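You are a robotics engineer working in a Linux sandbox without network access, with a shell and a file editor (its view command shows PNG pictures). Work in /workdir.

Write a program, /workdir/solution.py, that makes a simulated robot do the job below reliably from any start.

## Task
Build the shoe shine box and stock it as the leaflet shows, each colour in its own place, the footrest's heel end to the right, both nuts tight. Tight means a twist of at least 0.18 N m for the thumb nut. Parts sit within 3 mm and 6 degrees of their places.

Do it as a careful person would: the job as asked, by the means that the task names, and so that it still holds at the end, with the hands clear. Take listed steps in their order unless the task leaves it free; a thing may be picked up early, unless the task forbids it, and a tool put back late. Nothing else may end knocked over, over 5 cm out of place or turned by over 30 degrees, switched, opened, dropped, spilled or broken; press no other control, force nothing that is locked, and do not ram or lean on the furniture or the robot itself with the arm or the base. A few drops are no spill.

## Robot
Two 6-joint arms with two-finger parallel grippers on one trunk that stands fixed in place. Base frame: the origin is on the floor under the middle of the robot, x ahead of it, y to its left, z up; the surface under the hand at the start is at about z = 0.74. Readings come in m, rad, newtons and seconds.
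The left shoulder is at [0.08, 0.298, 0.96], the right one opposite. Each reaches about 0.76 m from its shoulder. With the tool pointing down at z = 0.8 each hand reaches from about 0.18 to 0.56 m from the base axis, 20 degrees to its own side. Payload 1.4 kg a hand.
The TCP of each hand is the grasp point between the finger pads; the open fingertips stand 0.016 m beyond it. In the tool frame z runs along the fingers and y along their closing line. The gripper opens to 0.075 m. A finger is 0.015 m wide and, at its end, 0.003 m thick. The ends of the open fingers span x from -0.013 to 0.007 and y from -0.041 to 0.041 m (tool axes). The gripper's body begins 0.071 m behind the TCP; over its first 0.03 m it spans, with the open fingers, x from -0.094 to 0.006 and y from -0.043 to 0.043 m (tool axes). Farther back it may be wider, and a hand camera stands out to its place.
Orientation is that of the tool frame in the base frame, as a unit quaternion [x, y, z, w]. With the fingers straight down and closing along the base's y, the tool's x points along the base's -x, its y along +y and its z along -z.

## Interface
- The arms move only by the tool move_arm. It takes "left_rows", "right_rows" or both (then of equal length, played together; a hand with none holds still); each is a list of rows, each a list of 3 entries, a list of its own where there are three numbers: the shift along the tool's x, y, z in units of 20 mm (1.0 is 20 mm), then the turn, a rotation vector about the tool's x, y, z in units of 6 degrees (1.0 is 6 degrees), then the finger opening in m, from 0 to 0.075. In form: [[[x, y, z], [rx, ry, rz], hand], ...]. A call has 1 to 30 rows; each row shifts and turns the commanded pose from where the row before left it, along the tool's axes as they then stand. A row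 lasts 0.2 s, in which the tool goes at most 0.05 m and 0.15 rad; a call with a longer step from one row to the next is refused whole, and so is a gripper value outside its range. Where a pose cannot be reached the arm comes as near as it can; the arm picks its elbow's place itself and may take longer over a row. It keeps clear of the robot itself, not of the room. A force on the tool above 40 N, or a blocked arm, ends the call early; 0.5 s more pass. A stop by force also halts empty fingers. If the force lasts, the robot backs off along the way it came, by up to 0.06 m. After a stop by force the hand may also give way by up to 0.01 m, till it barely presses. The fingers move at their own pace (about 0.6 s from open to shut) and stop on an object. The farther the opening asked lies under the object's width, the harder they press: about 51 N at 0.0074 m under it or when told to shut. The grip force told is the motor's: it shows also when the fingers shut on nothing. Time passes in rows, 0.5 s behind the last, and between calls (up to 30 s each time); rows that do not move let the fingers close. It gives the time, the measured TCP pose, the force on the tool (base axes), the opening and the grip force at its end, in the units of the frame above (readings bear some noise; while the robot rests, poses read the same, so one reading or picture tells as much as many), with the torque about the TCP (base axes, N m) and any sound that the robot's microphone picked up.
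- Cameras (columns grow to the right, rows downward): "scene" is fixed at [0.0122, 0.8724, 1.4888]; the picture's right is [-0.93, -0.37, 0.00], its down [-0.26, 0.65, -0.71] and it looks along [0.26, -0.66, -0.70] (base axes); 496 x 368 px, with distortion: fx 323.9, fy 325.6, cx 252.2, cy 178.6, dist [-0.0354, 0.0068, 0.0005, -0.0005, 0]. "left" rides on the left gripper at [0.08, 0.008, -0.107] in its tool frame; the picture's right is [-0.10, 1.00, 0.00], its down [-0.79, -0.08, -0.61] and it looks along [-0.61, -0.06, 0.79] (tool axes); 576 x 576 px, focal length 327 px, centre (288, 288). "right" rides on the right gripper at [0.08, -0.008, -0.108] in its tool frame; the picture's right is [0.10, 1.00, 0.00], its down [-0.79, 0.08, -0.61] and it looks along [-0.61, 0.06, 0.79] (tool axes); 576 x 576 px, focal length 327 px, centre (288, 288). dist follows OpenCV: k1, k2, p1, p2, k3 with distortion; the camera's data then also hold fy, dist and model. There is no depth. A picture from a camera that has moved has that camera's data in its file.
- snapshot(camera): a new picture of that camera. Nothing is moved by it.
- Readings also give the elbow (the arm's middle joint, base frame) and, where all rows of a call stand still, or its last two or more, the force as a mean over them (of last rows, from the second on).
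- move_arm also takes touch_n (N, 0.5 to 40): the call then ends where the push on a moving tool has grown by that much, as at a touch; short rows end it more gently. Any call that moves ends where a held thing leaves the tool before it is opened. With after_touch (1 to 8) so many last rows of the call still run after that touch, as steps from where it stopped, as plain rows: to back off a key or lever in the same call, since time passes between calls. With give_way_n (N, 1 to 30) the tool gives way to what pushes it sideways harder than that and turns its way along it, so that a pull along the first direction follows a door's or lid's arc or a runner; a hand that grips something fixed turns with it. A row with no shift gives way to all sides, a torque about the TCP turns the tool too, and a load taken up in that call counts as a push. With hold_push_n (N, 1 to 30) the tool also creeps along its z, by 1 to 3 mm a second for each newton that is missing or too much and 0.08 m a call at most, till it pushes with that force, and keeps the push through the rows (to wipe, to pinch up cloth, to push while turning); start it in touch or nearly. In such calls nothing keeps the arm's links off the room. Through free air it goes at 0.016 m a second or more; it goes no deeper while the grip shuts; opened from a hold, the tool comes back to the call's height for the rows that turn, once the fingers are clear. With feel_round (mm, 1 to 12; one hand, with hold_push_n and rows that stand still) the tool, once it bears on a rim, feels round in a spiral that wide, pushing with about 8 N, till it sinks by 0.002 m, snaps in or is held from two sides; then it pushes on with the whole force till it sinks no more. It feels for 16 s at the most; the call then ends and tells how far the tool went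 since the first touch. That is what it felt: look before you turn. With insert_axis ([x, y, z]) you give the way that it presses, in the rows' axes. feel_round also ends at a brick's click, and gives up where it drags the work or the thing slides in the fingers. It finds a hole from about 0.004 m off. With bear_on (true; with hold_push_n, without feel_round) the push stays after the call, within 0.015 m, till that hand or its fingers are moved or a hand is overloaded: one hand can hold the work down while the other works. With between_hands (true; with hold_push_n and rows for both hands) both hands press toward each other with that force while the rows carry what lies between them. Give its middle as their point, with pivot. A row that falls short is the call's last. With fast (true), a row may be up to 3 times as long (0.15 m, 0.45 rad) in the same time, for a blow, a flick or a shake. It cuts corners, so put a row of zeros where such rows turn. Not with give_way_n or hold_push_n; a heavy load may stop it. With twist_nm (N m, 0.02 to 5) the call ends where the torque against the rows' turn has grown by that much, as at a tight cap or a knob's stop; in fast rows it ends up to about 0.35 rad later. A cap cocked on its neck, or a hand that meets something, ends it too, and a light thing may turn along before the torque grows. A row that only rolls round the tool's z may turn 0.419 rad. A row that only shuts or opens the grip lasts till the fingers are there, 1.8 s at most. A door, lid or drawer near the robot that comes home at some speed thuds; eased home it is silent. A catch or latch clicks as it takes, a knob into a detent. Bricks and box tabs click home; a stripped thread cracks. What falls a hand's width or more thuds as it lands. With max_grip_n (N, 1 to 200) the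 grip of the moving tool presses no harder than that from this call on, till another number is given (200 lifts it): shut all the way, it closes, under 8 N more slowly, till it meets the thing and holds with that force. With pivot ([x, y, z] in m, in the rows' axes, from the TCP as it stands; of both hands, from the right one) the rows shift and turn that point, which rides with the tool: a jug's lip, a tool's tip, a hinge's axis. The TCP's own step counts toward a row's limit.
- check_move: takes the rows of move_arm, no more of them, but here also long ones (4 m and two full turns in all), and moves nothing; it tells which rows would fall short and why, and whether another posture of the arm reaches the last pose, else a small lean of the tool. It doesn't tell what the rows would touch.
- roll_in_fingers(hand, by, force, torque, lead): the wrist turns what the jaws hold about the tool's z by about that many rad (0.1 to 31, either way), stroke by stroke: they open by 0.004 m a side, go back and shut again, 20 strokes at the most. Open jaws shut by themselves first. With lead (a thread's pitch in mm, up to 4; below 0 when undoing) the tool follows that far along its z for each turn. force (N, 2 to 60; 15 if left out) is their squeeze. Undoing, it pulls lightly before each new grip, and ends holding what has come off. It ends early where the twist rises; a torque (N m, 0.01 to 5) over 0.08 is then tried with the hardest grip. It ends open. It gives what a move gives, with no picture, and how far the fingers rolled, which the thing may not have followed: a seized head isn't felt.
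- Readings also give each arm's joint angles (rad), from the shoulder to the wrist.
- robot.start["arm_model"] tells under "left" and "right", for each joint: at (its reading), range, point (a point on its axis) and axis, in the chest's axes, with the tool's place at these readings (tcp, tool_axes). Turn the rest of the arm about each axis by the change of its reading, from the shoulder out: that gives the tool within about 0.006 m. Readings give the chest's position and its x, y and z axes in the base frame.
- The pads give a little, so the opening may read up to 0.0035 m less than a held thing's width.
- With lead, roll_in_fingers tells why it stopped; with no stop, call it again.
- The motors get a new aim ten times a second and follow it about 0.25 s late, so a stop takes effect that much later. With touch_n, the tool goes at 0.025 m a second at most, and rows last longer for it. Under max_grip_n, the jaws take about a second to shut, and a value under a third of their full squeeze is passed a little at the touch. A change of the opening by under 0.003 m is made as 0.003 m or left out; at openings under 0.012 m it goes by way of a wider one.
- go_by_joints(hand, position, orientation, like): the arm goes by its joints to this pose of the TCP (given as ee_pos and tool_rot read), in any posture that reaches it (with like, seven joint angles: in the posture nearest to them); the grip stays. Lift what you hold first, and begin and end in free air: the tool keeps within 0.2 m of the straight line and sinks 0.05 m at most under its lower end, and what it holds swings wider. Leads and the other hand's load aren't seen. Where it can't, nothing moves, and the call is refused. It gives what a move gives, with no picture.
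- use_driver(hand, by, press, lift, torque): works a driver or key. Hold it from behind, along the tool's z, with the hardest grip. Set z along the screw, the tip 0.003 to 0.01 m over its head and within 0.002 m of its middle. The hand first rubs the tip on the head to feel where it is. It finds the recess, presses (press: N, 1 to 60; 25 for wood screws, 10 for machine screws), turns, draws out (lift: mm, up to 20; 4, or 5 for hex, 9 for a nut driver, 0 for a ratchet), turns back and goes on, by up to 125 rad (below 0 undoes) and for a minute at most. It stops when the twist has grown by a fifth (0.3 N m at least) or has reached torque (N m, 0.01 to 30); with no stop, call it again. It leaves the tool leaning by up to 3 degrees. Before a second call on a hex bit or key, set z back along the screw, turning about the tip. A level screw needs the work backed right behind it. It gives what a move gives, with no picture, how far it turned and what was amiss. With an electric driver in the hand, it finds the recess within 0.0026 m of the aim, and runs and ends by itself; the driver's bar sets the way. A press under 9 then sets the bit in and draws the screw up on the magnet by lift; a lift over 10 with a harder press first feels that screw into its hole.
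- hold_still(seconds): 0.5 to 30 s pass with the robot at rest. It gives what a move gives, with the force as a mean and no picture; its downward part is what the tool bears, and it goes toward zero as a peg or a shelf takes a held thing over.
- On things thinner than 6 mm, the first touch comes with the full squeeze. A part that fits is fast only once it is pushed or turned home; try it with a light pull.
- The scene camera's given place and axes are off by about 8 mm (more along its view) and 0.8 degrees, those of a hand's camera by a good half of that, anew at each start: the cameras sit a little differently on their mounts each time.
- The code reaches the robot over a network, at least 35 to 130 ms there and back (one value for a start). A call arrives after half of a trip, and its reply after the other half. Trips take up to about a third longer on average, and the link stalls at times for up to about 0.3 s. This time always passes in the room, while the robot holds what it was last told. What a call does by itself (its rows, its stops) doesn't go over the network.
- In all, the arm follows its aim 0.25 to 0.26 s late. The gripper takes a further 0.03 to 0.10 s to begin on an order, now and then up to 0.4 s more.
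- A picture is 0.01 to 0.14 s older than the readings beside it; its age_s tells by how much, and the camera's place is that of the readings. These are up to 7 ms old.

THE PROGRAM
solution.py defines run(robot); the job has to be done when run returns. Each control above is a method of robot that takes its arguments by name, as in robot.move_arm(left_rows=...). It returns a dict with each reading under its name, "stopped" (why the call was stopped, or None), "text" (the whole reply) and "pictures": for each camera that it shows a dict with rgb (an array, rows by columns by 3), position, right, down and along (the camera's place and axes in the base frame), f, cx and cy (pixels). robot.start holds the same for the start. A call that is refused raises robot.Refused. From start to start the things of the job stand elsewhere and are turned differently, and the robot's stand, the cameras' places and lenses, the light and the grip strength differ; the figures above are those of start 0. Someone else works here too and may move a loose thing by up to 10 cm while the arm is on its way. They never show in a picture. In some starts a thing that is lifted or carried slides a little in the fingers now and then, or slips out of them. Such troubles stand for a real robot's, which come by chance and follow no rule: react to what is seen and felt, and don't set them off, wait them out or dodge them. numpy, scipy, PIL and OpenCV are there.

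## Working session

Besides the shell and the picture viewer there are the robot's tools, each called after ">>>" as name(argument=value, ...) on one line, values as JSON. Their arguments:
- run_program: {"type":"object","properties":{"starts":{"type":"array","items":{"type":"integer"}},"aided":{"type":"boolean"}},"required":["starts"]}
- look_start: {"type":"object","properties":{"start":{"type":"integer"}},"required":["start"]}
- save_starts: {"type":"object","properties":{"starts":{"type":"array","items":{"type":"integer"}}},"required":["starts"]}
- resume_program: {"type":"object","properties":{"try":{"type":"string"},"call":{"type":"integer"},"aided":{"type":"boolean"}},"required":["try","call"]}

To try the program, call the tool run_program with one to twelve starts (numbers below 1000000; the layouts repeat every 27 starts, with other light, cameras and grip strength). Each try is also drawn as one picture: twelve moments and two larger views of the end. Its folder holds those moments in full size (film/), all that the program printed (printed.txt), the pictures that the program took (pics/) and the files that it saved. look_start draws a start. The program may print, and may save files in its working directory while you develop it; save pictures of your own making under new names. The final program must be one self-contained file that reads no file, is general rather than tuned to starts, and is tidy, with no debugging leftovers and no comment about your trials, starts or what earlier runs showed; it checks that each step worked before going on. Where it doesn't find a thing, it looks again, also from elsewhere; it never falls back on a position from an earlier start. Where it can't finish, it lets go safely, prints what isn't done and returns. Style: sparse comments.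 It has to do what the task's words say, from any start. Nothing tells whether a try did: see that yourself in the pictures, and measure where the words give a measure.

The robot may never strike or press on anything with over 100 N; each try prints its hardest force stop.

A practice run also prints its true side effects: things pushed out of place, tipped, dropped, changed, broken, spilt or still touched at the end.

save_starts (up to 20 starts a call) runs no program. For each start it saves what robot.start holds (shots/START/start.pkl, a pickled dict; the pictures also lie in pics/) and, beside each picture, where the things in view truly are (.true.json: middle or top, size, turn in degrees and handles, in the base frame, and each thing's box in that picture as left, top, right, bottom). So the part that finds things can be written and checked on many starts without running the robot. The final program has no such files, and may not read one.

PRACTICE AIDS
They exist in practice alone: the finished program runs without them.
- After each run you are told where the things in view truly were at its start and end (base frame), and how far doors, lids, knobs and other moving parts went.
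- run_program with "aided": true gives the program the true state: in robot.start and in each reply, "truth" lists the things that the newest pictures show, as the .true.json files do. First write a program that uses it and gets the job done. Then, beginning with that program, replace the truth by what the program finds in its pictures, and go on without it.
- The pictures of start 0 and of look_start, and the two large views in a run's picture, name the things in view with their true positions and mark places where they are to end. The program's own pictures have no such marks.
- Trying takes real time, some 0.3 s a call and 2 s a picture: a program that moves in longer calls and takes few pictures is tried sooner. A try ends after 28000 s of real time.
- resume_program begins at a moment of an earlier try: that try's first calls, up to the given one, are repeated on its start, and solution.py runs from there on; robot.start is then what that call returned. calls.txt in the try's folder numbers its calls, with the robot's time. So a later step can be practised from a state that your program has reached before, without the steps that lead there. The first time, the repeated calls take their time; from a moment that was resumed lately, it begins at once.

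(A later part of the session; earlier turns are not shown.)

```bash
cd /workdir && cat src/d_vision.py src/e_motion.py
```

```text
# ---------------------------------------------------------------- pictures

LINEAR = ((np.arange(256) / 255) ** 2.2).astype(np.float32)
BINS, ROWS = 8, 400

# Colours as logarithms, relative to the table's: brightness, red over blue, and green over both.
PAINTS = {'table': (-0.1, 0.04, 0.02), 'tray': (-1.1, -0.44, 0.03), 'walnut': (-1.8, 1.06, -0.1), 'beech': (-1.05, 1.08, 0.12),
          'brass': (-1.2, 2.03, 0.6), 'black': (-2.5, -0.14, -0.04), 'chestnut': (-1.8, 1.31, -0.12), 'mocha': (-1.6, 0.75, -0.11),
          'oxblood': (-1.55, 1.56, -0.92), 'cream': (0.2, 0.2, 0.07), 'white': (-0.25, -0.21, -0.05), 'teal': (-1.35, -1.56, 0.55),
          'green': (-1.9, -0.49, 0.9), 'blue': (-1.9, -1.62, -0.22), 'bristle': (-1.2, 0.45, 0.09)}
TONES = np.array([[1 / 3, 1, -0.5], [1 / 3, 0, 1], [1 / 3, -1, -0.5]], np.float32)
TONE_LOW, TONE_STEP, TONE_COUNT = np.array([-4.2, -2.6, -1.5]), np.array([0.3, 0.05, 0.025]), (20, 112, 120)


def bell(x, width):
    return np.exp(-0.5 * (x / width) ** 2) / width


@cache
def paint_density(paint):
    """How often a paint shows in each cell of colour, given shade and gloss."""
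    cells = TONE_LOW + (np.indices(TONE_COUNT).reshape(3, -1).T + 0.5) * TONE_STEP
    bright, *hue = PAINTS[paint]
    full, way = norm(hue), unit(hue)
    along, across = cells[:, 1:] @ way, cells[:, 1:] @ (-way[1], way[0])
    faded = sum(w * bell(along - k * full, 0.07 + 0.11 * full) for k, w in ((0.35, 0.08), (0.7, 0.22), (1.1, 0.7)))
    return (bell(cells[:, 0] - bright, 0.85) * bell(across, 0.035 + 0.035 * full) * faded).astype(np.float32)


@cache
def paint_table(paint):
    """For each cell of colour, the chance that it is this paint rather than the background."""
    rivals = sum(paint_density(p) * (0.5 if p in ('table', 'tray') else 0.06) for p in PAINTS if p != paint)
    return paint_density(paint) / (paint_density(paint) + rivals + 0.2)


def table_colour(views):
    pixels = np.vstack([v.light[4::8, 4::8].reshape(-1, 3) for v in views])
    pale = pixels[pixels.min(1) > 0.5 * pixels.max(1)]
    return np.median(pale[pale.sum(1) > np.median(pale.sum(1))], axis=0)


class View:
    """A hand camera's picture, with where it was taken from and what of the robot stood in it."""

    def __init__(self, arm, picture, far_arm):
        self.arm, self.rgb = arm, np.asarray(picture['rgb'])[:ROWS]
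        self.f, self.centre = picture['f'], np.array([picture['cx'], picture['cy']]) - 0.5
        self.size = np.array(self.rgb.shape[1::-1])
        self.light = cv2.GaussianBlur(LINEAR[self.rgb], (0, 0), 0.7)
        self.q, self.slack, self.gap = arm.q, arm.slack, arm.gap
        self.far_arm = far_arm
        self.refresh()

    def refresh(self):
        self.tool = self.arm.pose
        self.pose = self.tool @ self.arm.lens

    def robot(self, hand=True):
        return [(make_hand(round(self.gap / MM)), self.tool, -1.2 * MM)] * hand + self.far_arm + [(make_trunk(), np.eye(4), 0)]

    @property
    def eye(self):
        return self.pose[:3, 3]

    def project(self, points):
        x = (points - self.eye) @ self.pose[:3, :3]
        z = x[..., 2:]
        return np.where(z > 0.03, x[..., :2] / np.maximum(z, 0.03) * self.f + self.centre, -999.0)

    def rays(self, uv):
        return np.concatenate([(uv - self.centre) / self.f, np.ones_like(uv[..., :1])], -1) @ self.pose[:3, :3].T

    def within(self, uv, margin=3):
        return ((uv > margin) & (uv < self.size - 1 - margin)).all(-1)

    def sees(self, points, bodies, margin=3):
        """Which points are in the picture and behind neither the robot nor the (shape, pose, shrink) bodies."""
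        ok = self.within(self.project(points), margin)
        for shape, pose, shrink in bodies:
            if ok.any():
                back = inv(pose)
                ok[ok] = ~shape.hides(apply(back, self.eye), apply(back, points[ok]), shrink)
        return ok

    def flow(self, points, origin):
        """Pixel motion (n, 2, 6) of the points for a nudge about origin."""
        R = self.pose[:3, :3]
        x = (points - self.eye) @ R
        D = (R.T[None, :2] - (x[:, :2] / x[:, 2:])[:, :, None] * R.T[2]) * (self.f / x[:, 2])[:, None, None]
        return np.concatenate([D, cross((points - origin)[:, None], D)], 2)

    def normals(self, points, tangents):
        step = self.project(points + tangents * 1e-4) - self.project(points)
        return unit(step[..., ::-1] * (1, -1))

    @cached_property
    def edge_distance(self):
        """For each direction of edge, every pixel's distance to the nearest such edge, in quarter pixels."""
        image = cv2.GaussianBlur(self.light, (0, 0), 0.7) ** 0.45 * 255
        gx, gy = cv2.Sobel(image, cv2.CV_32F, 1, 0), cv2.Sobel(image, cv2.CV_32F, 0, 1)
        best = (gx * gx + gy * gy).argmax(2)[..., None]
        gx, gy = (np.take_along_axis(g, best, 2)[..., 0] for g in (gx, gy))
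        edge = cv2.Canny(gx.astype(np.int16), gy.astype(np.int16), 14, 28, L2gradient=True) > 0
        way = np.arctan2(gy, gx) * (BINS / math.pi)
        maps = [cv2.distanceTransform((~(edge & (np.abs(wrap(way - k, BINS)) < 0.95))).astype(np.uint8), cv2.DIST_L2, 3)
                for k in range(BINS)]
        return (np.minimum(maps, 63.75) * 4).astype(np.uint8)

    def closeness(self, uv, normals, spread):
        """From 0 to 1, how near each pixel is to an edge that runs across its normal."""
        way = np.rint(np.arctan2(normals[..., 1], normals[..., 0]) * (BINS / math.pi)).astype(int) % BINS
        u, v = (np.clip(uv[..., k] + 0.5, 0, self.size[k] - 1).astype(int) for k in (0, 1))
        return np.exp(-0.5 * (np.arange(256) / 4 / spread) ** 2).astype(np.float32)[self.edge_distance[way, v, u]]

    def edges_near(self, uv, normals, reach):
        """The offset along each normal of the likeliest edge within reach, and how clear it is."""
        s = np.arange(-reach - 1, reach + 1.01, 0.5)
        along = normals[:, ::-1] * (1, -1)
        grid = (uv[:, None, None] + normals[:, None, None] * s[:, None, None]
                + along[:, None, None] * np.array([[-1.0], [0], [1]])).reshape(len(uv), -1, 2).astype(np.float32)
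        line = cv2.remap(self.light, grid, None, cv2.INTER_CUBIC, borderMode=cv2.BORDER_REPLICATE)
        line = line.reshape(len(uv), len(s), 3, 3).mean(2)
        slope = np.linalg.norm(line[:, 2:] - line[:, :-2], axis=2)
        clear = (slope * 116 / (np.maximum(line[:, 1:-1].mean(2), 0) + 0.004) ** 0.55)[:, 1:-1]
        before, here, after, s = slope[:, :-2], slope[:, 1:-1], slope[:, 2:], s[2:-2]
        merit = np.where((here >= before) & (here > after), np.sqrt(clear) * np.exp(-0.5 * (s / (0.6 * reach)) ** 2), 0)
        at = np.arange(len(uv)), merit.argmax(1)
        bend = np.minimum(before[at] - 2 * here[at] + after[at], -1e-9)
        shift = s[at[1]] + np.clip(0.25 * (before[at] - after[at]) / bend, -0.3, 0.3)
        return shift, np.where((merit[at] > 0) & (clear[at] > 3), np.minimum(clear[at] / 12, 1), 0)

    @cached_property
    def cells(self):
        cell = ((np.log(self.light / self.arm.white + 0.015) @ TONES - TONE_LOW) / TONE_STEP).astype(np.int32)
        return np.ravel_multi_index(cell.transpose(2, 0, 1), TONE_COUNT, mode='clip').astype(np.int32)

    def likeness(self, *paints):
        return np.max([paint_table(p) for p in paints], axis=0)[self.cells]

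    @cached_property
    def open_air(self):
        """Where the picture shows the table top and what stands on it."""
        rays = self.rays(np.indices(self.size // 4).T * 4 + 1.5).reshape(-1, 3)
        ends = self.eye + rays * ((TABLE - self.eye[2]) / np.minimum(rays[:, 2:], -0.15))
        free = self.sees(ends, self.robot(), 0) & (rays[:, 2] < -0.15)
        free = cv2.erode(free.reshape(self.size[::-1] // 4).astype(np.float32), np.ones((3, 3)))
        return cv2.resize(free, tuple(self.size.tolist()))

    def evidence(self, thing, known):
        """Per pixel, the logarithm of its likeness to the thing's paints times a weight, and that weight."""
        weight, like = self.open_air.copy(), self.likeness(*thing.paints)
        for other in (t for t in known if t.paints):
            mask = np.zeros(weight.shape, np.uint8)
            for hull in other.shape.hulls:
                x = (apply(other.pose, hull) - self.eye) @ self.pose[:3, :3]
                if x[:, 2].min() > 0.02:
                    corners = cv2.convexHull(np.rint(x[:, :2] / x[:, 2:] * self.f + self.centre).astype(np.int32))
                    cv2.fillConvexPoly(mask, corners, 1)
                    cv2.polylines(mask, [corners], True, 1, 3)
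            inside = mask > 0
            own = np.max([paint_table(p) for p in other.paints], axis=0)[self.cells[inside]]
            weight[inside] *= 1 - np.minimum(1, 2.5 * own)
        return np.dstack([np.log(0.2 + cv2.GaussianBlur(like, (0, 0), 1.2)) * weight, weight])

    def on_plane(self, image, corner, cell, size):
        """The image as it falls on a grid in the xy plane of the corner's frame."""
        K = np.array([[self.f, 0, self.centre[0]], [0, self.f, self.centre[1]], [0, 0, 1]])
        H = K @ self.pose[:3, :3].T @ np.c_[corner[:3, :2] * cell, corner[:3, 3] - self.eye]
        return cv2.warpPerspective(image, H, size, flags=cv2.INTER_LINEAR | cv2.WARP_INVERSE_MAP)

    def patches(self, shape, pose, bodies):
        """For each paint of a shape, the pixels that should show it."""
        uv = self.project(apply(pose, np.vstack(shape.hulls)))
        lo, hi = np.clip([uv.min(0), uv.max(0)], 4, self.size - 5).astype(int)
        step = int(math.sqrt(np.prod(hi - lo) / 500)) + 1
        uv = np.mgrid[lo[0]:hi[0]:step, lo[1]:hi[1]:step].reshape(2, -1).T
        if not len(uv):
            return []
        back, rays = inv(pose), self.rays(uv.astype(float))
        depths = shape.entry(apply(back, self.eye), apply(back, self.eye + rays), 0.7 * MM)
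        hit = np.isfinite(depths.min(0))
        hit[hit] = self.sees(self.eye + rays[hit] * depths.min(0)[hit, None], bodies)
        paints = np.array([p or '' for p in shape.paints])[depths.argmin(0)]
        return [(p, tuple(uv[hit & (paints == p)].T[::-1])) for p in set(paints[hit]) if p]


class Outline:
    """The edges of a shape that a view should show, for finding the nudge that lays them on the picture."""

    def __init__(self, view, shape, pose, others):
        self.view, self.origin = view, pose[:3, 3]
        p, t, w = shape.outline(apply(inv(pose), view.eye))
        p, t = apply(pose, p), t @ pose[:3, :3].T
        ok = w > 0
        ok[ok] = view.sees(p[ok], [(shape, pose, 0.25 * MM)] + others)
        self.points, self.tangents, self.weights = p[ok], t[ok], w[ok]
        self.count = float(self.weights.sum())
        if self.count:
            self.uv, self.flow = view.project(self.points), view.flow(self.points, self.origin)
            self.normals = view.normals(self.points, self.tangents)

    def metric(self):
        return np.einsum('nij,nik->jk', self.flow, self.flow) / len(self.flow)

    def score(self, nudges, spread, most=140):
        k = slice(None, None, len(self.uv) // most + 1)
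        uv = self.uv[k] + (nudges @ self.flow[k].reshape(-1, 6).T).reshape(len(nudges), -1, 2)
        near = np.where(self.view.within(uv, 1), self.view.closeness(uv, self.normals[k], spread), 0.3)
        return near @ self.weights[k] / self.weights[k].sum()

    def equations(self, reach):
        """Normal equations for a further nudge, and the weight of the edges that were met closely."""
        shift, clear = self.view.edges_near(self.uv, self.normals, reach)
        J = np.einsum('ni,nij->nj', self.normals, self.flow)
        w = self.weights * clear / (1 + (shift / (0.25 * reach)) ** 2)
        met = float(self.weights @ (np.minimum(2 * clear, 1) * np.exp(-0.5 * (shift / 0.7) ** 2)))
        w *= min(1, 0.1 + 12 / max(w.sum(), 1)) / 0.35 ** 2
        return J.T @ (J * w[:, None]), J.T @ (w * shift), met


class Match:
    """The nudge, within the covariance S, that best lays a shape on its edges in some views."""

    def __init__(self, views, shape, pose, S, others):
        self.views, self.shape, self.start, self.S, self.others = views, shape, pose, S, others
        self.quality = self.count = self.surprise = 0.0
        self.nudge = np.zeros(6)
        best = None
        for guess in self._guesses():
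            trial = self._settle(guess)
            if trial and (best is None or trial[0] > best[0]):
                best = trial
        if best:
            _, self.quality, self.count, self.surprise, self.nudge, self.H, self.g = best
        self.pose = nudged(pose, self.nudge)

    def _outlines(self, d):
        pose = nudged(self.start, d)
        found = (Outline(v, self.shape, pose, self.others(v)) for v in self.views)
        return [o for o in found if o.count > 3]

    def _guesses(self):
        outlines = self._outlines(np.zeros(6))
        if not outlines:
            return []
        counts = np.array([o.count for o in outlines])
        counts /= counts.sum()
        metric = sum(o.metric() * c for o, c in zip(outlines, counts))
        values, vectors = np.linalg.eigh(self.S)
        root = vectors * np.sqrt(np.maximum(values, 0))
        gains, axes = np.linalg.eigh(root.T @ metric @ root)
        root, gains = root @ axes, np.sqrt(np.maximum(gains, 1e-9))
        if gains[-1] < 0.6:
            return [np.zeros(6)]
        rng = np.random.default_rng(0)
        radius = gains[-1]
        u = rng.normal(size=(int(np.clip(250 * radius, 300, 2500)), 6)) * np.minimum(1.4, 0.4 + 2.5 * gains / radius)
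        while True:
            radius *= 0.45
            d = u @ root.T
            merit = sum(o.score(d, max(0.9, 0.55 * radius)) * c for o, c in zip(outlines, counts)) - 0.003 * (u * u).sum(1)
            u = u[np.argsort(-merit)]
            kept = []
            for row in u[:400]:
                if len(kept) < 24 and (not kept or (((row - kept) * gains) ** 2).sum(1).min() > max(0.7, 0.5 * radius) ** 2):
                    kept.append(row)
            if radius < 0.6:
                break
            u = np.repeat(kept, 40, 0)
            u += rng.normal(size=u.shape) * np.minimum(0.6, 0.7 * radius / gains) * (np.arange(len(u)) % 40 > 0)[:, None]
        chosen = kept[:1]
        for row in kept:
            if len(chosen) < 3 and (((row - chosen) * gains) ** 2).sum(1).min() > 2.0 ** 2:
                chosen.append(row)
        return np.array(chosen) @ root.T

    def _settle(self, d):
        for reach in (3.5, 2.5, 2, 2):
            outlines = self._outlines(d)
            if not outlines:
                return None
            H, g, met = (sum(x) for x in zip(*(o.equations(reach) for o in outlines)))
            g = g + H @ d
            u = np.linalg.solve(np.eye(6) + H @ self.S, g)
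            d = self.S @ u
        count, surprise = sum(o.count for o in outlines), float(u @ d)
        return met / (count + 5) - 0.003 * surprise, met / count, count, surprise, d, H, g


class Thing:
    """A rigid thing; its pose is kept relative to what carries it: the room, the box or a hand."""

    folds = 1

    def __init__(self, name, shape, colour=None):
        self.name, self.shape, self.colour = name, shape, colour
        self.parent = self.local = None

    @property
    def pose(self):
        return self.parent.pose @ self.local if self.parent else self.local

    def paint_of(self, paint):
        return {'own': self.colour, 'tuft': 'bristle' if self.colour == 'beech' else 'black'}.get(paint, paint)

    @property
    def paints(self):
        return {self.paint_of(p) for p in self.shape.paints if p}

    def nudge(self, d):
        if self.local is not None:
            self.local = nudged(self.local, d)

    def sway(self, point, size):
        A = self.parent.sway(point, size) if self.parent else np.zeros((6, size))
        R = self.parent.pose[:3, :3] if self.parent else np.eye(3)
        A[:, self.span] = moved_to(point, self.pose[:3, 3]) @ np.kron(np.eye(2), R)
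        return A


class Belief:
    """A Kalman filter over the arms' errors and the poses of all things."""

    FLOOR = np.diag([0.1 * MM] * 3 + [0.0006] * 3) ** 2

    def __init__(self, arms, things):
        self.members, spreads = arms + things, []
        for m in self.members:
            own = list(m.SPREAD) if m in arms else [0.0] * 6
            m.span = slice(len(spreads), len(spreads) + len(own))
            spreads += own
        self.P = np.diag(spreads) ** 2

    def reset(self, span, covariance):
        self.P[span], self.P[:, span] = 0, 0
        self.P[span, span] = covariance

    def widen(self, span, covariance):
        self.P[span, span] += covariance

    def shake(self, arm, scale=1):
        """Forget the small error that goes with one posture only."""
        arm.errors[arm.JITTER] = 0
        start = arm.span.start + arm.JITTER.start
        self.reset(slice(start, start + 6), np.diag(scale * arm.SPREAD[arm.JITTER]) ** 2)

    def relative(self, view, thing):
        point, size = thing.pose[:3, 3], len(self.P)
        A = thing.sway(point, size) - view.arm.sway(point, size, True)
        return A, A @ self.P @ A.T + self.FLOOR

    def absorb(self, A, H, g):
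        """Learn from the normal equations of a measured nudge."""
        PA = self.P @ A.T
        M = np.linalg.inv(np.eye(6) + H @ (A @ PA + self.FLOOR))
        d = PA @ M @ g
        self.P -= PA @ M @ H @ PA.T
        self.P = (self.P + self.P.T) / 2
        for m in self.members:
            m.nudge(d[m.span])


# ---------------------------------------------------------------- moving an arm

OPEN, MOTOR = 0.075, 0.07
STIFFNESS = np.array([80, 80, 80, 20, 10, 10])


def tool_down(x, y, z, yaw=0.0, pitch=0.0):
    return frame((x, y, z), turn(EZ * yaw * DEG) @ turn(-EY * pitch * DEG) @ DOWN)


def between(corners, step=0.03):
    """Joint angles along straight lines through the corners."""
    path = [corners[0][None]]
    for a, b in zip(corners[:-1], corners[1:]):
        n = int(np.abs(b - a).max() / step) + 1
        path.append(a + np.outer(np.arange(1, n + 1) / n, b - a))
    return np.vstack(path)


def paced(path, pace):
    """The path cut into rows that start and end gently."""
    T = chain(path)[0]
    steps = np.maximum(np.linalg.norm(np.diff(T[:, :3, 3], axis=0), axis=1),
                       np.linalg.norm(np.diff(T[:, :3, :3], axis=0), axis=(1, 2)) / 4.5)
    way = np.r_[0, np.cumsum(steps + 1e-9)]
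    for n in itertools.count(1):
        k = np.arange(n)
        speeds = np.minimum(1, np.minimum(0.4 * (k + 1), 0.3 * (n - k)))
        if speeds.sum() * pace >= way[-1]:
            at = np.r_[0, np.cumsum(speeds)] / speeds.sum() * way[-1]
            return np.column_stack([np.interp(at, way, joint) for joint in path.T])


def droop(angles):
    """How far the joints trail under one newton of weight at the TCP."""
    T, points, axes = chain(angles)
    return cross(axes, T[..., None, :3, 3] - points)[..., 2] / STIFFNESS


class Arm(Linkage):
    """Follows paths of true joint angles, aiming ahead of each joint by what friction and load take."""

    def __init__(self, name, world):
        super().__init__(name, world.robot.start)
        self.world, self.aim, self.opening, self.white = world, self.q, OPEN, None
        self.drag, self.bias, self.load = MM * np.array([5.3, 13.5, 8, 6, 6.7, 6.6]), np.zeros(6), 0.0
        self.hand, self.held = Thing('hand', make_hand(75)), None
        self.hand.parent, self.hand.local = self, np.eye(4)

    def limits(self, margin=0.0):
        """The range of the true joint angles; the robot keeps to its limits by its readings."""
        error = self.errors[self.OFFSET]
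        return LIMIT + (np.maximum(error, -0.03) + margin, np.minimum(error, 0.03) - margin)

    def solve(self, T):
        return solve_chain(inv(self.stand) @ T, self.limits())

    def tool_at(self, angles):
        return self.stand @ chain(angles)[0]

    def trim(self, angles):
        return self.bias + (self.load + (self.held.weight if self.held else 0)) * droop(angles)

    def bodies(self, angles=None, radius_mm=42):
        T, points, axes = chain(self.angles if angles is None else angles)
        points[5] += MOTOR * axes[4]
        T, points, across = self.stand @ T, apply(self.stand, points), self.stand[:3, :3] @ axes[1]
        found = [(make_hand(round(self.gap / MM)), T), (make_stalk(), T)]
        for a, b in zip(points[1:], points[2:]):
            z = unit(b - a)
            found.append((make_link(round(norm(b - a) / MM), radius_mm), frame(a, np.c_[cross(across, z), across, z])))
        return found

    def anchor(self):
        """Make the commanded pose the one that is read, which also ends any push."""
        aim = np.clip(self.q, LIMIT[0] + 0.01, LIMIT[1] - 0.01)
        T = self.foot @ chain(aim)[0]
        with suppress(self.world.robot.Refused):
            self.world.call('go_by_joints', hand=self.name, position=T[:3, 3].tolist(),
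                            orientation=Rotation.from_matrix(T[:3, :3]).as_quat().tolist())
            self.aim = aim

    def send(self, aims, opening=None, **options):
        """Play one row for each aim, changing the opening on the way; tells why the arm was stopped, if it was."""
        aims = np.clip(aims, LIMIT[0] + 0.004, LIMIT[1] - 0.004)
        poses = chain(np.vstack([self.aim, aims]))[0]
        steps = [inv(a) @ b for a, b in zip(poses[:-1], poses[1:])]
        rows = []
        for D in steps:
            shift, w = D[:3, 3], turn_of(D[:3, :3])
            n = int(max(norm(shift) / 0.049, norm(w) / 0.148)) + 1
            rows += [[(turn(-w * k / n) @ shift / n / 0.02).tolist(), (w / n / (6 * DEG)).tolist(), self.opening] for k in range(n)]
        if opening is not None:
            self.opening = float(np.clip(opening, 0, OPEN))
            for row in rows[len(rows) // 3:]:
                row[2] = self.opening
        for i in range(0, len(rows), 30):
            reply = self.world.call('move_arm', **{self.name + '_rows': rows[i:i + 30]}, **options)
            astray = 'out of reach' in reply['text'] or (i + 30 >= len(rows) and np.abs(aims[-1] - self.q).max() > 0.3)
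            if reply['stopped'] or astray:
                self.aim = self.q
                self.anchor()
                return reply['stopped'] or 'it fell short'
        self.aim = aims[-1]

    def glide(self, path, pace=0.034, learn=True, **options):
        path = paced(between(np.vstack([self.angles, path])), pace)
        runs, run, last = [], np.zeros(6), path[0]
        for angles in path[1:]:
            step = (angles - last) * (np.abs(angles - last) > 0.4 * MM)
            run, last = step + run * (step * run >= 0), last + step
            runs.append(run)
        ways, far = np.sign(runs), np.abs(run) > 0.012
        reads = path[1:] - self.bent(path[1:], np.where(ways, ways, self.slack))
        aims = reads + ways * self.drag * np.interp(np.abs(runs), (0, 0.006, 0.06), (0.55, 0.95, 1.15))
        aims = np.vstack([aims, aims[-1], aims[-1], reads[-1]])
        stopped = self.send(aims + self.trim(aims), **options)
        if not stopped:
            self.slack = np.where(far, ways[-1], self.slack)
            miss, give = learn * far * np.clip(reads[-1] - self.q, -0.008, 0.008), far * droop(self.q)
            log('glide', learn and json.dumps([self.name, self.held and self.held.kind, round(self.load, 3), *[np.round(x * 1e3, 1).tolist() for x in (self.q, run, reads[-1] - self.q, self.bias, self.drag, self.trim(self.q))]]))
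            self.load = np.clip(self.load + 0.45 * miss @ give / (give @ give + 0.004 ** 2), -2, 2)
            self.bias += 0.12 * miss
            self.drag += 0.06 * miss * ways[-1]
        return stopped

    def line(self, *poses):
        """Joint angles along straight lines of the tool from where it is through these poses."""
        way = [self.pose]
        for T in poses:
            start, d = way[-1], offset(T, way[-1])
            n = int(max(norm(d[:3]) / 0.005, norm(d[3:]) / 0.03)) + 1
            way += [nudged(start, d * k / n) for k in range(1, n + 1)]
        return np.clip(self.solve(np.array(way[1:]))[0], *self.limits())

    def grip(self, opening, **options):
        self.send([self.aim], opening, **options)
```

```bash
cd /workdir && cat src/f_world.py
```

```text
# ---------------------------------------------------------------- what stands where

def spread(across, up, tilt, yaw):
    """A pose covariance from spreads in mm and degrees."""
    return np.diag([across * MM, across * MM, up * MM, tilt * DEG, tilt * DEG, yaw * DEG]) ** 2


MAP = 400, 250
DIVIDERS, LOOSE = ('long divider', 'short divider'), ('brush', 'carton', 'flask')
STOCK = LOOSE + ('jar', 'dauber')
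ROUND, TILTS = 24, (-28, -14, -7, 0, 7, 14, 21, 28, 35, 42, 49, 56, 62, 67)
COLOURS = {('brush', 'black'): 'black', ('brush', 'brown'): 'chestnut', ('brush', 'natural'): 'beech',
           ('carton', 'blue'): 'blue', ('carton', 'green'): 'green',
           ('jar', 'black'): 'black', ('jar', 'brown'): 'mocha', ('jar', 'oxblood'): 'oxblood', ('jar', 'neutral'): 'cream',
           ('dauber', 'black'): 'black', ('dauber', 'natural'): 'beech'}


def along(yaw, width, places, heights, y=0):
    """Grasps (x, y, z, yaw, width, cost) along a line of a part, the best first; in mm and degrees."""
    return [(x, y, z, yaw, width, 0.1 * (i + j) + 0.002 * width) for i, x in enumerate(places) for j, z in enumerate(heights)]


def both_ways(holds):
    return holds + [(-x, -y, z, yaw + 180, width, cost) for x, y, z, yaw, width, cost in holds]


# For each kind: its shape, its turns of symmetry, the squeeze that it bears and its grasps.
KINDS = {'box': (make_box, 1, 200, both_ways(along(0, 66, (0, 50, -50, 100, -100), (29,), -62.5)
                                             + along(0, 9, (0, 75, -75, 100, -100), (29,), 92.5)
                                             + along(90, 9, (58,), (29,), 135.5) + along(90, 9, (58,), (29,), -135.5))),
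         'footrest': (make_footrest, 1, 200, both_ways(along(0, 50, (0, -30, 30, -60, 60), (3, 7)))),
         'flask': (make_flask, 2, 30, along(0, 48, (0, -12, -27), (42, 48, 54))),
         'brush': (make_brush, 2, 200, along(0, 48, (0, -12, -25), (40.5, 42.5))),
         'carton': (make_carton, 2, 10, along(0, 48, (0, -12, -27, -33), (42, 48, 54, 58))),
         'jar': (make_jar, ROUND, 200, along(0, 40, (0,), (32, 37, 41))),
         'upright': (make_upright, 2, 200, along(90, 16, (0,), (80, 92, 102)) + along(0, 50, (0,), (80, 92, 102))),
         'nut': (make_nut, ROUND, 200, along(0, 25, (0,), (9.5, 11))),
         'long divider': (lambda: make_divider(134.5, (-44.5, 44.5), True), 2, 200, along(0, 5, (0, -20, -70), (15, 21))),
         'short divider': (lambda: make_divider(61.5, (0,), False), 2, 200, along(0, 5, (15, -28, -34), (16, 23))),
         'dauber': (make_dauber, ROUND, 200, along(0, 24, (0,), (62, 65)))}

# Where a part that has fallen over can be pinched from any side: x, z, the axis across, the width, and the fingertips' depth.
PINCHES = {'footrest': [(x, 6, 1, 50, 5) for x in (-100, -40, 40, 100)] + [(x, 6, 2, 12, 9) for x in (-142, 40, 142)],
           'flask': [(x, z, 1, 48, 7) for x in (-22, 22) for z in (15, 45)] + [(x, 31.7, 2, 63.5, -6) for x in (-27, 27)],
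           'brush': [(x, 37, 1, 48, 7) for x in (-22, 0, 22)] + [(x, 24, 2, 48, -6) for x in (-22, 22)],
           'carton': [(x, z, 1, 48, 7) for x in (-22, 22) for z in (15, 45)] + [(x, 32, 2, 64, -6) for x in (-22, 22)],
           'jar': [(0, z, 1, 40, 7) for z in (9, 23, 37)],
           'upright': [(0, z, k, width, 6) for z in (42, 70, 98) for k, width in ((0, 16), (1, 50))],
           'nut': [(0, 6, 1, 25, 5)],
           'long divider': [(x, 15.2, k, width, depth) for x in (-90, -20, 20, 90) for k, width, depth in ((1, 5, 7), (2, 30.5, 1.2))],
           'short divider': [(x, 15.2, k, width, depth) for x in (-45, -22, 22, 45) for k, width, depth in ((1, 5, 7), (2, 30.5, 1.2))],
           'dauber': [(0, 62, 1, 24, 7)] + [(0, z, 1, 12, 4) for z in (15, 35)]}
WEIGHTS = {'footrest': 1.8, 'flask': 1.4, 'upright': 0.6, 'brush': 0.5, 'jar': 0.5, 'carton': 0.4}
Grips = namedtuple('Grips', 'grasps widths costs')
TIP = 15.4 * MM


class Part(Thing):
    def __init__(self, kind, colour=None):
        make, self.folds, self.squeeze, holds = KINDS[kind]
        super().__init__(f'{colour} {kind}' if colour else kind, make(), COLOURS.get((kind, colour)))
        self.kind, self.weight, self.seat, self.last, self.tight = kind, WEIGHTS.get(kind, 0.1), None, None, False
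        self.twins = np.array([flat(0, 0, 0, 2 * math.pi * k / self.folds) for k in range(self.folds)])
        rows = [(flat(0, 0, z * MM, yaw * DEG) @ tool_down(x * MM, y * MM, 0, 0, tilt) @ frame(-PAD * EZ), width * MM,
                 cost + 0.5 * (tilt / 40) ** 2 + 0.003 * abs(tilt))
                for x, y, z, yaw, width, cost in holds for tilt in TILTS]
        self.usual = Grips(*map(np.array, zip(*rows)))
        for x, z, k, width, depth in PINCHES.get(kind, ()):
            for side, angle in itertools.product((1, -1)[:1 + (self.folds != ROUND)], range(0, 360, 15)):
                across = np.eye(3)[k] * side
                ahead = turn(across * angle * DEG) @ np.eye(3)[k - 1]
                rows.append((frame((x * MM, 0, z * MM), np.c_[cross(across, ahead), across, ahead]) @ frame((depth * MM - TIP) * EZ), width * MM, 0.8))
        self.spare = Grips(*map(np.array, zip(*rows)))

    @property
    def upright(self):
        return self.pose[2, 2] > 0.97

    @property
    def holder(self):
        return self.parent if isinstance(self.parent, Arm) else None

    def lengthwise(self, pose):
        """How far a long part may be mistaken along itself."""
        slip = np.r_[pose[:3, 0], 0, 0, 0] * 0.08 * self.shape.hi[0]
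        return np.outer(slip, slip)

    def doubt(self, across, up, tilt, yaw):
        return spread(across, up, tilt, 0 if self.folds == ROUND and self.local is not None and self.upright else yaw)


def cell_of(points):
    return tuple(np.clip(np.rint((points[..., k] + at) / 0.004), 0, n - 1).astype(np.int32) for k, at, n in zip((1, 0), (0.8, 0), MAP))


def make_kit():
    return ([Part('footrest'), Part('flask')] + [Part(*key) for key in COLOURS if key[0] != 'dauber']
            + [Part(kind) for kind in ('upright', 'nut') * 2 + ('long divider',) + ('short divider',) * 2]
            + [Part('dauber', colour) for colour in ('natural', 'black')])


class World:
    """The robot, the things around it and what the pictures tell of them."""

    CELL = 0.005

    def __init__(self, robot):
        self.robot = robot
        self.left, self.right = self.arms = [Arm(name, self) for name in ('left', 'right')]
        self.box, self.leaflet = Part('box'), Thing('leaflet', make_leaflet())
        self.trays = [Thing('parts tray', make_tray(123, PARTS_HOLDERS)), Thing('stock tray', make_tray(138, STOCK_HOLDERS))]
        self.parts = make_kit()
        self.things = [self.box, self.leaflet] + self.trays + self.parts
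        self.belief = Belief(self.arms, self.things + [arm.hand for arm in self.arms])

    def call(self, control, **arguments):
        reply = getattr(self.robot, control)(**arguments)
        for arm in self.arms:
            arm.read(reply)
        return reply

    def other(self, arm):
        return self.right if arm is self.left else self.left

    def known(self, *but):
        return [t for t in self.things if t.local is not None and t not in but]

    @property
    def cargo(self):
        return [p for p in self.parts if p.parent is self.box]

    def put(self, thing, pose, covariance, parent=None):
        thing.parent, thing.local = parent, inv(parent.pose) @ pose if parent else pose
        R = np.kron(np.eye(2), parent.pose[:3, :3] if parent else np.eye(3))
        self.belief.reset(thing.span, R.T @ covariance @ R)

    def loosen(self, thing, covariance):
        R = np.kron(np.eye(2), thing.parent.pose[:3, :3] if thing.parent else np.eye(3))
        self.belief.widen(thing.span, R.T @ covariance @ R)

    def picture(self, arm, strained=False):
        picture = self.robot.snapshot(camera=arm.name)['pictures'][arm.name]
        arm.q = arm.sharpened(arm.q, arm.mount[:3, 3], picture['position'], 0.4)
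        self.belief.shake(arm, 2.5 if strained else 1)
        return View(arm, picture, [(shape, pose, -6 * MM) for shape, pose in self.other(arm).bodies()])

    def screens(self, thing):
        bodies = [(t.shape, t.pose, 0.25 * MM) for t in self.known(thing)]
        return lambda view: bodies + view.robot(thing is not view.arm.hand)

    def match(self, view, thing, slack=0):
        view.refresh()
        A, S = self.belief.relative(view, thing)
        return A, Match([view], thing.shape, thing.pose, S + slack, self.screens(thing))

    def track(self, view, thing, least=0.55, slack=None):
        """Fit a thing in a picture and learn from it; None where too little of it is in view."""
        A, match = self.match(view, thing)
        if match.count < min(25, 0.15 * thing.shape.edges[:, 13].sum()):
            return None
        if slack is not None and (match.quality < least + 0.2 or match.surprise > 16):
            wider = self.match(view, thing, slack)[1]
            if wider.quality > max(least + 0.05, match.quality + 0.03 - 0.003 * match.surprise):
                self.loosen(thing, slack)
                match = wider
        log('track', view.arm.name, thing.name, f'q {match.quality:.2f} n {match.count:.0f} s {match.surprise:.0f}', match.nudge * 1e3)
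        if match.quality < least or match.surprise > 45:
            return False
        keep = np.eye(6)
        if thing in self.parts:
            # The size of a small thing in the picture tells little of its distance.
            ray = np.r_[apply(thing.pose, thing.shape.middle) - view.eye, 0, 0, 0]
            ray *= norm(ray) / view.f / thing.shape.reach * (2 if thing.holder else 1)
            keep -= np.outer(match.H @ ray, ray) / (1 + ray @ match.H @ ray)
        self.belief.absorb(A, keep @ match.H, keep @ match.g)
        view.refresh()
        return True

    def touch(self, thing, base, point):
        """Learn that the thing's underside rests on this point of the base."""
        point, size, H = apply(base.pose, point), len(self.belief.P), np.diag([0, 0, 1 / 0.0003, 0, 0, 0]) ** 2
        self.belief.absorb(thing.sway(point, size) - base.sway(point, size), H, H[2] * apply(inv(thing.pose), point)[2])

    def refit(self, view, thing, starts, S):
        """Move the thing to where it fits best near one of the starts, if that is clearly better than where it is."""
        stay = self.match(view, thing)[1]
        if stay.quality > 0.85:
            return False
        fits = [Match([view], thing.shape, T, S, self.screens(thing)) for T in starts]
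        best = max([stay] + [m for m in fits if not self.collides(thing, m.pose)], key=lambda m: m.quality * m.count / (m.count + 8))
        gain = 0.12 if thing.kind in DIVIDERS else 0.07 + 0.6 / math.sqrt(best.count + 1) + 0.25 * norm(offset(best.pose, thing.pose)[3:5])
        moved = best.quality > max(0.5, stay.quality + gain) and best.count > 0.4 * stay.count
        if moved:
            log('REFIT', thing.name, f'q {stay.quality:.2f} -> {best.quality:.2f}', offset(best.pose, thing.pose) * 1e3)
            self.put(thing, best.pose, S * 0.2, thing.parent)
        return moved

    def ground(self, xy):
        on_tray = [np.all(np.abs(apply(inv(t.pose), (*xy, TABLE))[:2]) < t.shape.hi[:2]) for t in self.trays if t.local is not None]
        return TRAY if any(on_tray) else TABLE

    def relief(self, *but):
        """The height of what stands on the table, cell by cell."""
        top = np.full(MAP, TABLE, np.float32)
        for hull in sorted((apply(t.pose, h) for t in self.known(*but) if not isinstance(t.parent, Arm) for h in t.shape.hulls),
                           key=lambda h: h[:, 2].max()):
            cv2.fillConvexPoly(top, cv2.convexHull(np.stack(cell_of(hull)[::-1], 1)), float(hull[:, 2].max()))
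        return top

    def floor_plan(self, *but):
        """A function that tells how far points of the table top are from its edges and from all that stands on it."""
        free = (self.relief(*but) < TRAY + 0.003).astype(np.uint8)
        for xs, ys in (((-0.19, -2), (-2, 2)), ((-2, 2), (-0.62, -2))):
            beyond = apply(self.aisle, [(x, y, 0) for x in xs for y in ys])
            cv2.fillConvexPoly(free, cv2.convexHull(np.rint((beyond[:, :2] + (0, 0.8)) / 0.004).astype(np.int32)), 0)
        gaps = cv2.distanceTransform(free, cv2.DIST_L2, 5) * 0.004
        return lambda points: gaps[cell_of(points)]

    def layers(self, thing, views, corner, size):
        """A function that gives, for each level, how much the views agree on the thing's colours in each cell."""
        evidence = [v.evidence(thing, self.known(thing, *self.trays)) for v in views]

        @cache
        def layer(level):
            total = sum(v.on_plane(e, shifted(corner, level * 0.004 * EZ), self.CELL, size) for v, e in zip(views, evidence))
            return np.pad(np.exp((total[..., 0] - 0.06 * len(views)) / (total[..., 1] + 0.05 * len(views))) - 0.2, 50)
        return layer

    def tumbles(self, part, views, around, reach, most):
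        """Like guesses, for a part that may lie any way up on whatever stands around a point."""
        rng, top, n = np.random.default_rng(len(views)), self.relief(part), int((2.5 * reach + part.shape.reach) / self.CELL)
        corner = flat(*(around[:2] - n * self.CELL), TABLE)
        layer = self.layers(part, views, corner, (2 * n, 2 * n))
        volume = np.array([layer(k) for k in range(55)])
        skin, inside, halo = (p - part.shape.middle for p in (part.shape.skin[:70], part.shape.probes[0], part.shape.halo))

        def mean(points):
            i, j, k = np.moveaxis(np.rint((points - corner[:3, 3]) / (self.CELL, self.CELL, 0.004)).astype(int) + (50, 50, 0), -1, 0)
            return (volume[np.clip(k, 0, 54), np.clip(j, 0, 2 * n + 99), np.clip(i, 0, 2 * n + 99)] * (k >= 0)).mean(1)

        count = 20000
        faces = np.array([about(0, a * math.pi / 2) for a in (0, 0, 1, 2, 3)] + [about(1, a * math.pi / 2) for a in (1, 3)])
        rest, lean = faces[rng.integers(7, size=count)], rng.normal(size=(count, 3)) * rng.choice([0, 0, 0.15, 0.45], (count, 1))
        lean[:, 2] = rng.uniform(-math.pi, math.pi, count)
        xy = around[:2] + rng.normal(size=(count, 2)) * reach * rng.choice([0.4, 1], (count, 1))
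        for step in (0.012, 0.008, 0.005, 0.003, 0):
            T = np.tile(np.eye(4), (len(xy), 1, 1))
            T[:, :2, 3], T[:, :3, :3] = xy, about(2, lean[:, 2]) @ about(1, lean[:, 1]) @ about(0, lean[:, 0]) @ rest
            points = carried(T, skin)
            T[:, 2, 3] = (top[cell_of(points)] - points[..., 2]).max(1)
            points = carried(T, inside)
            scores = mean(points) - 0.6 * mean(carried(T, halo)) - 0.04 * np.linalg.norm(xy - around[:2], axis=1) / reach
            scores -= 0.03 * np.minimum(np.abs(lean[:, :2]).sum(1) / 0.1, 1)
            marks = np.c_[points.mean(1), points.std(1), 0.015 * T[:, 2, 2]]
            order, kept = np.argsort(-scores)[:3000], []
            while len(order) and len(kept) < (150 if step else most):
                kept.append(order[0])
                order = order[np.linalg.norm(marks[order] - marks[order[0]], axis=1) > 0.009]
            if step:
                k = np.repeat(kept, 40)
                noise = rng.normal(size=(len(k), 5)) * step * (np.arange(len(k)) % 40 > 0)[:, None]
                noise[:, 2:4] *= rng.random((len(k), 1)) < 0.5
                xy, lean, rest = xy[k] + noise[:, :2], lean[k] + noise[:, 2:] / part.shape.reach, rest[k]
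        return [(float(scores[k]), T[k] @ frame(-part.shape.middle)) for k in kept]

    def guesses(self, thing, views, rests, yaws, window, most):
        """Poses at which the pictures have the thing's colours, the likeliest first."""
        origin, x0, x1, y0, y1 = window
        corner = flat(*apply(origin, (x0, y0, 0))[:2], 0, yaw_of(origin))
        size = int((x1 - x0) / self.CELL), int((y1 - y0) / self.CELL)
        layer = self.layers(thing, views, corner, size)

        def mean(points):
            cells = np.rint(points / (self.CELL, self.CELL, 0.004)).astype(int) + (50, 50, 0)
            return sum(layer(k)[j:j + size[1], i:i + size[0]] for i, j, k in cells) / len(cells)

        inside, beside = thing.shape.probes
        poses = [flat(0, 0, 0, yaw) @ rest for rest in rests for yaw in yaws]
        scores = np.array([mean(apply(T, inside)) - 0.8 * mean(apply(T, beside)) for T in poses])
        middles = np.array([apply(T, thing.shape.middle) for T in poses])
        corners = np.array([apply(T, inside) for T in poses]) - middles[:, None]
        found = []
        while len(found) < most and scores.max() > 0.06:
            k, j, i = np.unravel_index(scores.argmax(), scores.shape)
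            found.append((float(scores[k, j, i]), corner @ shifted(poses[k], (i * self.CELL, j * self.CELL, 0))))
            apart = [np.linalg.norm(corners - corners[k] * (s, s, 1), axis=2).max(1) for s in (1, -1)[:1 + (thing.folds > 1)]]
            for n in np.flatnonzero(np.min(apart, 0) < 0.5 * thing.shape.reach):
                u, v = np.rint((middles[k, :2] - middles[n, :2]) / self.CELL).astype(int) + (i, j)
                cv2.circle(scores[n], (int(u), int(v)), int(2 + thing.shape.reach / 0.025), 0, -1)
        return found

    def tint(self, thing, pose, views, paint=None):
        """From 0 to 1, how well the thing's surface would have its colours at this pose."""
        screens = self.screens(thing)
        found = [v.likeness(paint or thing.paint_of(p))[pixels] for v in views
                 for p, pixels in v.patches(thing.shape, pose, screens(v)) if not paint or p == 'own']
        found = np.concatenate(found + [np.zeros(3)])
        return float(found.mean())

    def best_views(self, thing, pose, views, most):
        screens, points = self.screens(thing), apply(pose, thing.shape.probes[0])
        worth = [v.sees(points, screens(v)).mean() ** 2 / norm(v.eye - pose[:3, 3]) for v in views]
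        return [views[k] for k in np.argsort(worth)[::-1][:most] if worth[k] > 0.2]

    def collides(self, thing, pose):
        points = apply(pose, thing.shape.skin)
        return any(t.shape.buries(apply(inv(t.pose), points)).mean() > 0.08 for t in self.known(thing))

    def find(self, part, views, window, around=None, reach=0.0):
        """Search the pictures for a part that stands in the window or lies around a point; tells whether it was found."""
        part.parent = part.local = None
        size, turns = norm(part.shape.hi[:2]), part.folds != ROUND
        steps = 2 * int(math.pi * size / part.folds / 0.008) + 2 if turns else 1
        rest = flat(0, 0, TRAY + (0.008 if part.kind == 'footrest' else 0.001))
        standing = self.guesses(part, views, [rest], np.arange(steps) * 2 * math.pi / part.folds / steps, window, 9)
        searches = [(standing, spread(4, 2.5, 1.2, turns * min(14, 0.4 / size)))]
        if reach:
            searches.append((self.tumbles(part, views, around, reach, 16), spread(4, 3, *[min(9, 0.3 / part.shape.reach)] * 2)))
        best = 0.28, None
        for leads, S in searches:
            bar = -1
            for score, pose in leads:
                if score < bar:
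                    break
                near, M = self.best_views(part, pose, views, 4), moved_to(pose[:3, 3], apply(pose, part.shape.middle))
                match = Match(near, part.shape, pose, M @ S @ M.T + part.lengthwise(pose), self.screens(part))
                if match.count < 15 or self.collides(part, match.pose):
                    continue
                tint = self.tint(part, match.pose, near)
                merit = min(match.quality, match.quality ** 2 / 0.6) * tint ** 0.6 * (0.8 + 0.4 * score) * match.count / (match.count + 10)
                # The leaflet's print is easily taken for a part in front of it.
                merit *= min(1, 0.5 + 6 * self.leaflet.shape.distance(apply(inv(self.leaflet.pose) @ match.pose, part.shape.skin)).mean())
                log('find', part.name, f'{score:.2f} q {match.quality:.2f} n {match.count:.0f} tint {tint:.2f} m {merit:.2f}', match.pose[:3, 3] * 1e3, match.pose[:3, 2], yaw_of(match.pose) / DEG)
                if merit > best[0] + 0.02 * (leads is not standing):
                    best, bar = (merit, match.pose), score * (merit + 0.15) * (leads is standing)
        if best[1] is not None:
            self.put(part, best[1], spread(1.5, 1, 1, 2 * (turns or best[1][2, 2] < 0.97)))
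        return best[1] is not None

    def revisit(self, views, things):
        """Learn from earlier pictures, those that are surest of their place first."""
        now, left = [(arm.q, arm.slack) for arm in self.arms], list(views)

        def recall(view):
            view.arm.q, view.arm.slack = view.q, view.slack
            self.belief.shake(view.arm)
            view.refresh()
            return sum(view.sees(apply(t.pose, t.shape.probes[0]), view.robot()).mean() ** 2 / np.trace(self.belief.relative(view, t)[1][:3, :3])
                       for t in things if t not in self.parts)

        while left:
            view = max(left, key=recall)
            left.remove(view)
            recall(view)
            for thing in [view.arm.hand] * (view.gap > OPEN - 0.001) + things:
                self.track(view, thing, 0.5)
        for arm, (q, slack) in zip(self.arms, now):
            arm.q, arm.slack = q, slack
            self.belief.shake(arm)

    def find_box(self, views):
        best = 70, self.box.local
        leads = [(score, pose, view) for view in views for score, pose in
                 self.guesses(self.box, [view], [flat(0, 0, TABLE)], np.arange(30) * 6 * DEG, (np.eye(4), 0.2, 0.8, -0.4, 0.4), 1)]
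        for _, pose, view in sorted(leads, key=lambda lead: -lead[0]):
            for yaw in (0, math.pi):
                self.box.local = pose @ flat(0, 0, 0, yaw)
                match = Match([view], self.box.shape, self.box.pose, spread(12, 14, 3, 5), self.screens(self.box))
                merit = match.count * (match.quality - 0.6)
                log('box', view.arm.name, f'q {match.quality:.2f} n {match.count:.0f}', match.pose[:3, 3] * 1e3, yaw_of(match.pose) / DEG)
                if merit > best[0]:
                    best = merit, flat(*match.pose[:2, 3], TABLE, yaw_of(match.pose))
            if best[0] > 170:
                break
        self.box.local = best[1]
        if best[0] > 70:
            self.put(self.box, best[1], spread(25, 0, 0, 5))
        return best[0] > 70

    def find_trays(self, views):
        """Put each tray where it fits a picture best; gives these pictures, or None if a tray is missing."""
        y, clearest = self.box.pose[1, 3], []
        for tray, side in zip(self.trays, (1, -1)):
            window, best = (np.eye(4), 0.15, 0.75, *sorted((y + side * 0.15, y + side * 0.55))), (0, None, None)
            for _, pose in self.guesses(tray, views, [flat(0, 0, TABLE)], np.arange(-30, 31, 3) * DEG, window, 3):
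                for view in self.best_views(tray, pose, views, 3):
                    match = Match([view], tray.shape, pose, spread(12, 3, 0.6, 3), self.screens(tray))
                    log('tray', f'q {match.quality:.2f} n {match.count:.0f}', match.pose[:3, 3] * 1e3, yaw_of(match.pose) / DEG)
                    best = max(best, (match.count * (match.quality - 0.4), match.pose, view), key=lambda option: option[0])
            if best[0] < 10:
                return None
            self.put(tray, flat(*best[1][:2, 3], TABLE, yaw_of(best[1])), spread(8, 0.3, 0, 1.5))
            clearest.append(best[2])
        return clearest

    def calibrate(self, views):
        """Learn the arms' errors from the box and the trays, and find the leaflet."""
        for arm in self.arms:
            self.belief.reset(arm.span, np.diag(0.4 * arm.SPREAD) ** 2)
        self.put(self.box, self.box.pose, spread(6, 0, 0, 1))
        self.revisit(views, [self.box])
        for tray, view in zip(self.trays, self.find_trays(views) or ()):
            self.revisit([view], [self.box, tray])
        for _ in range(2):
            self.revisit(views, [self.box] + self.trays)
        behind = self.aisle @ flat(0.225, 0, 0)
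        match = Match(self.best_views(self.box, self.box.pose, views, 6), self.leaflet.shape, behind, spread(25, 1, 0.5, 4),
                      self.screens(self.leaflet))
        log('leaflet', f'q {match.quality:.2f} n {match.count:.0f}', (inv(self.aisle) @ match.pose)[:3, 3] * 1e3, match.nudge[3:] / DEG)
        self.put(self.leaflet, match.pose if match.quality > 0.4 else behind, spread(3, 1, 0.5, 1))

    @property
    def aisle(self):
        """The middle of the free strip between the trays, with x along it."""
        ends = [apply(t.pose, (0, -side * t.shape.hi[1], 0)) for t, side in zip(self.trays, (1, -1))]
        return flat(*np.mean(ends, 0)[:2], TABLE, np.mean([yaw_of(t.pose) for t in self.trays]))

    def tell_colours(self, kind, views):
        """Give each found part of a kind the colour that suits the whole set best."""
        parts = [p for p in self.parts if p.kind == kind and p.local is not None and p.parent is None]
        labels = [(p.name, p.colour) for p in parts]
        fit = np.log([[0.02 + self.tint(p, p.pose, views, colour) for _, colour in labels] for p in parts])
        log('colours', kind, np.exp(fit).round(2).tolist())
        for part, k in zip(parts, max(itertools.permutations(range(len(parts))), key=lambda o: fit[np.arange(len(o)), o].sum())):
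            part.name, part.colour = labels[k]
```

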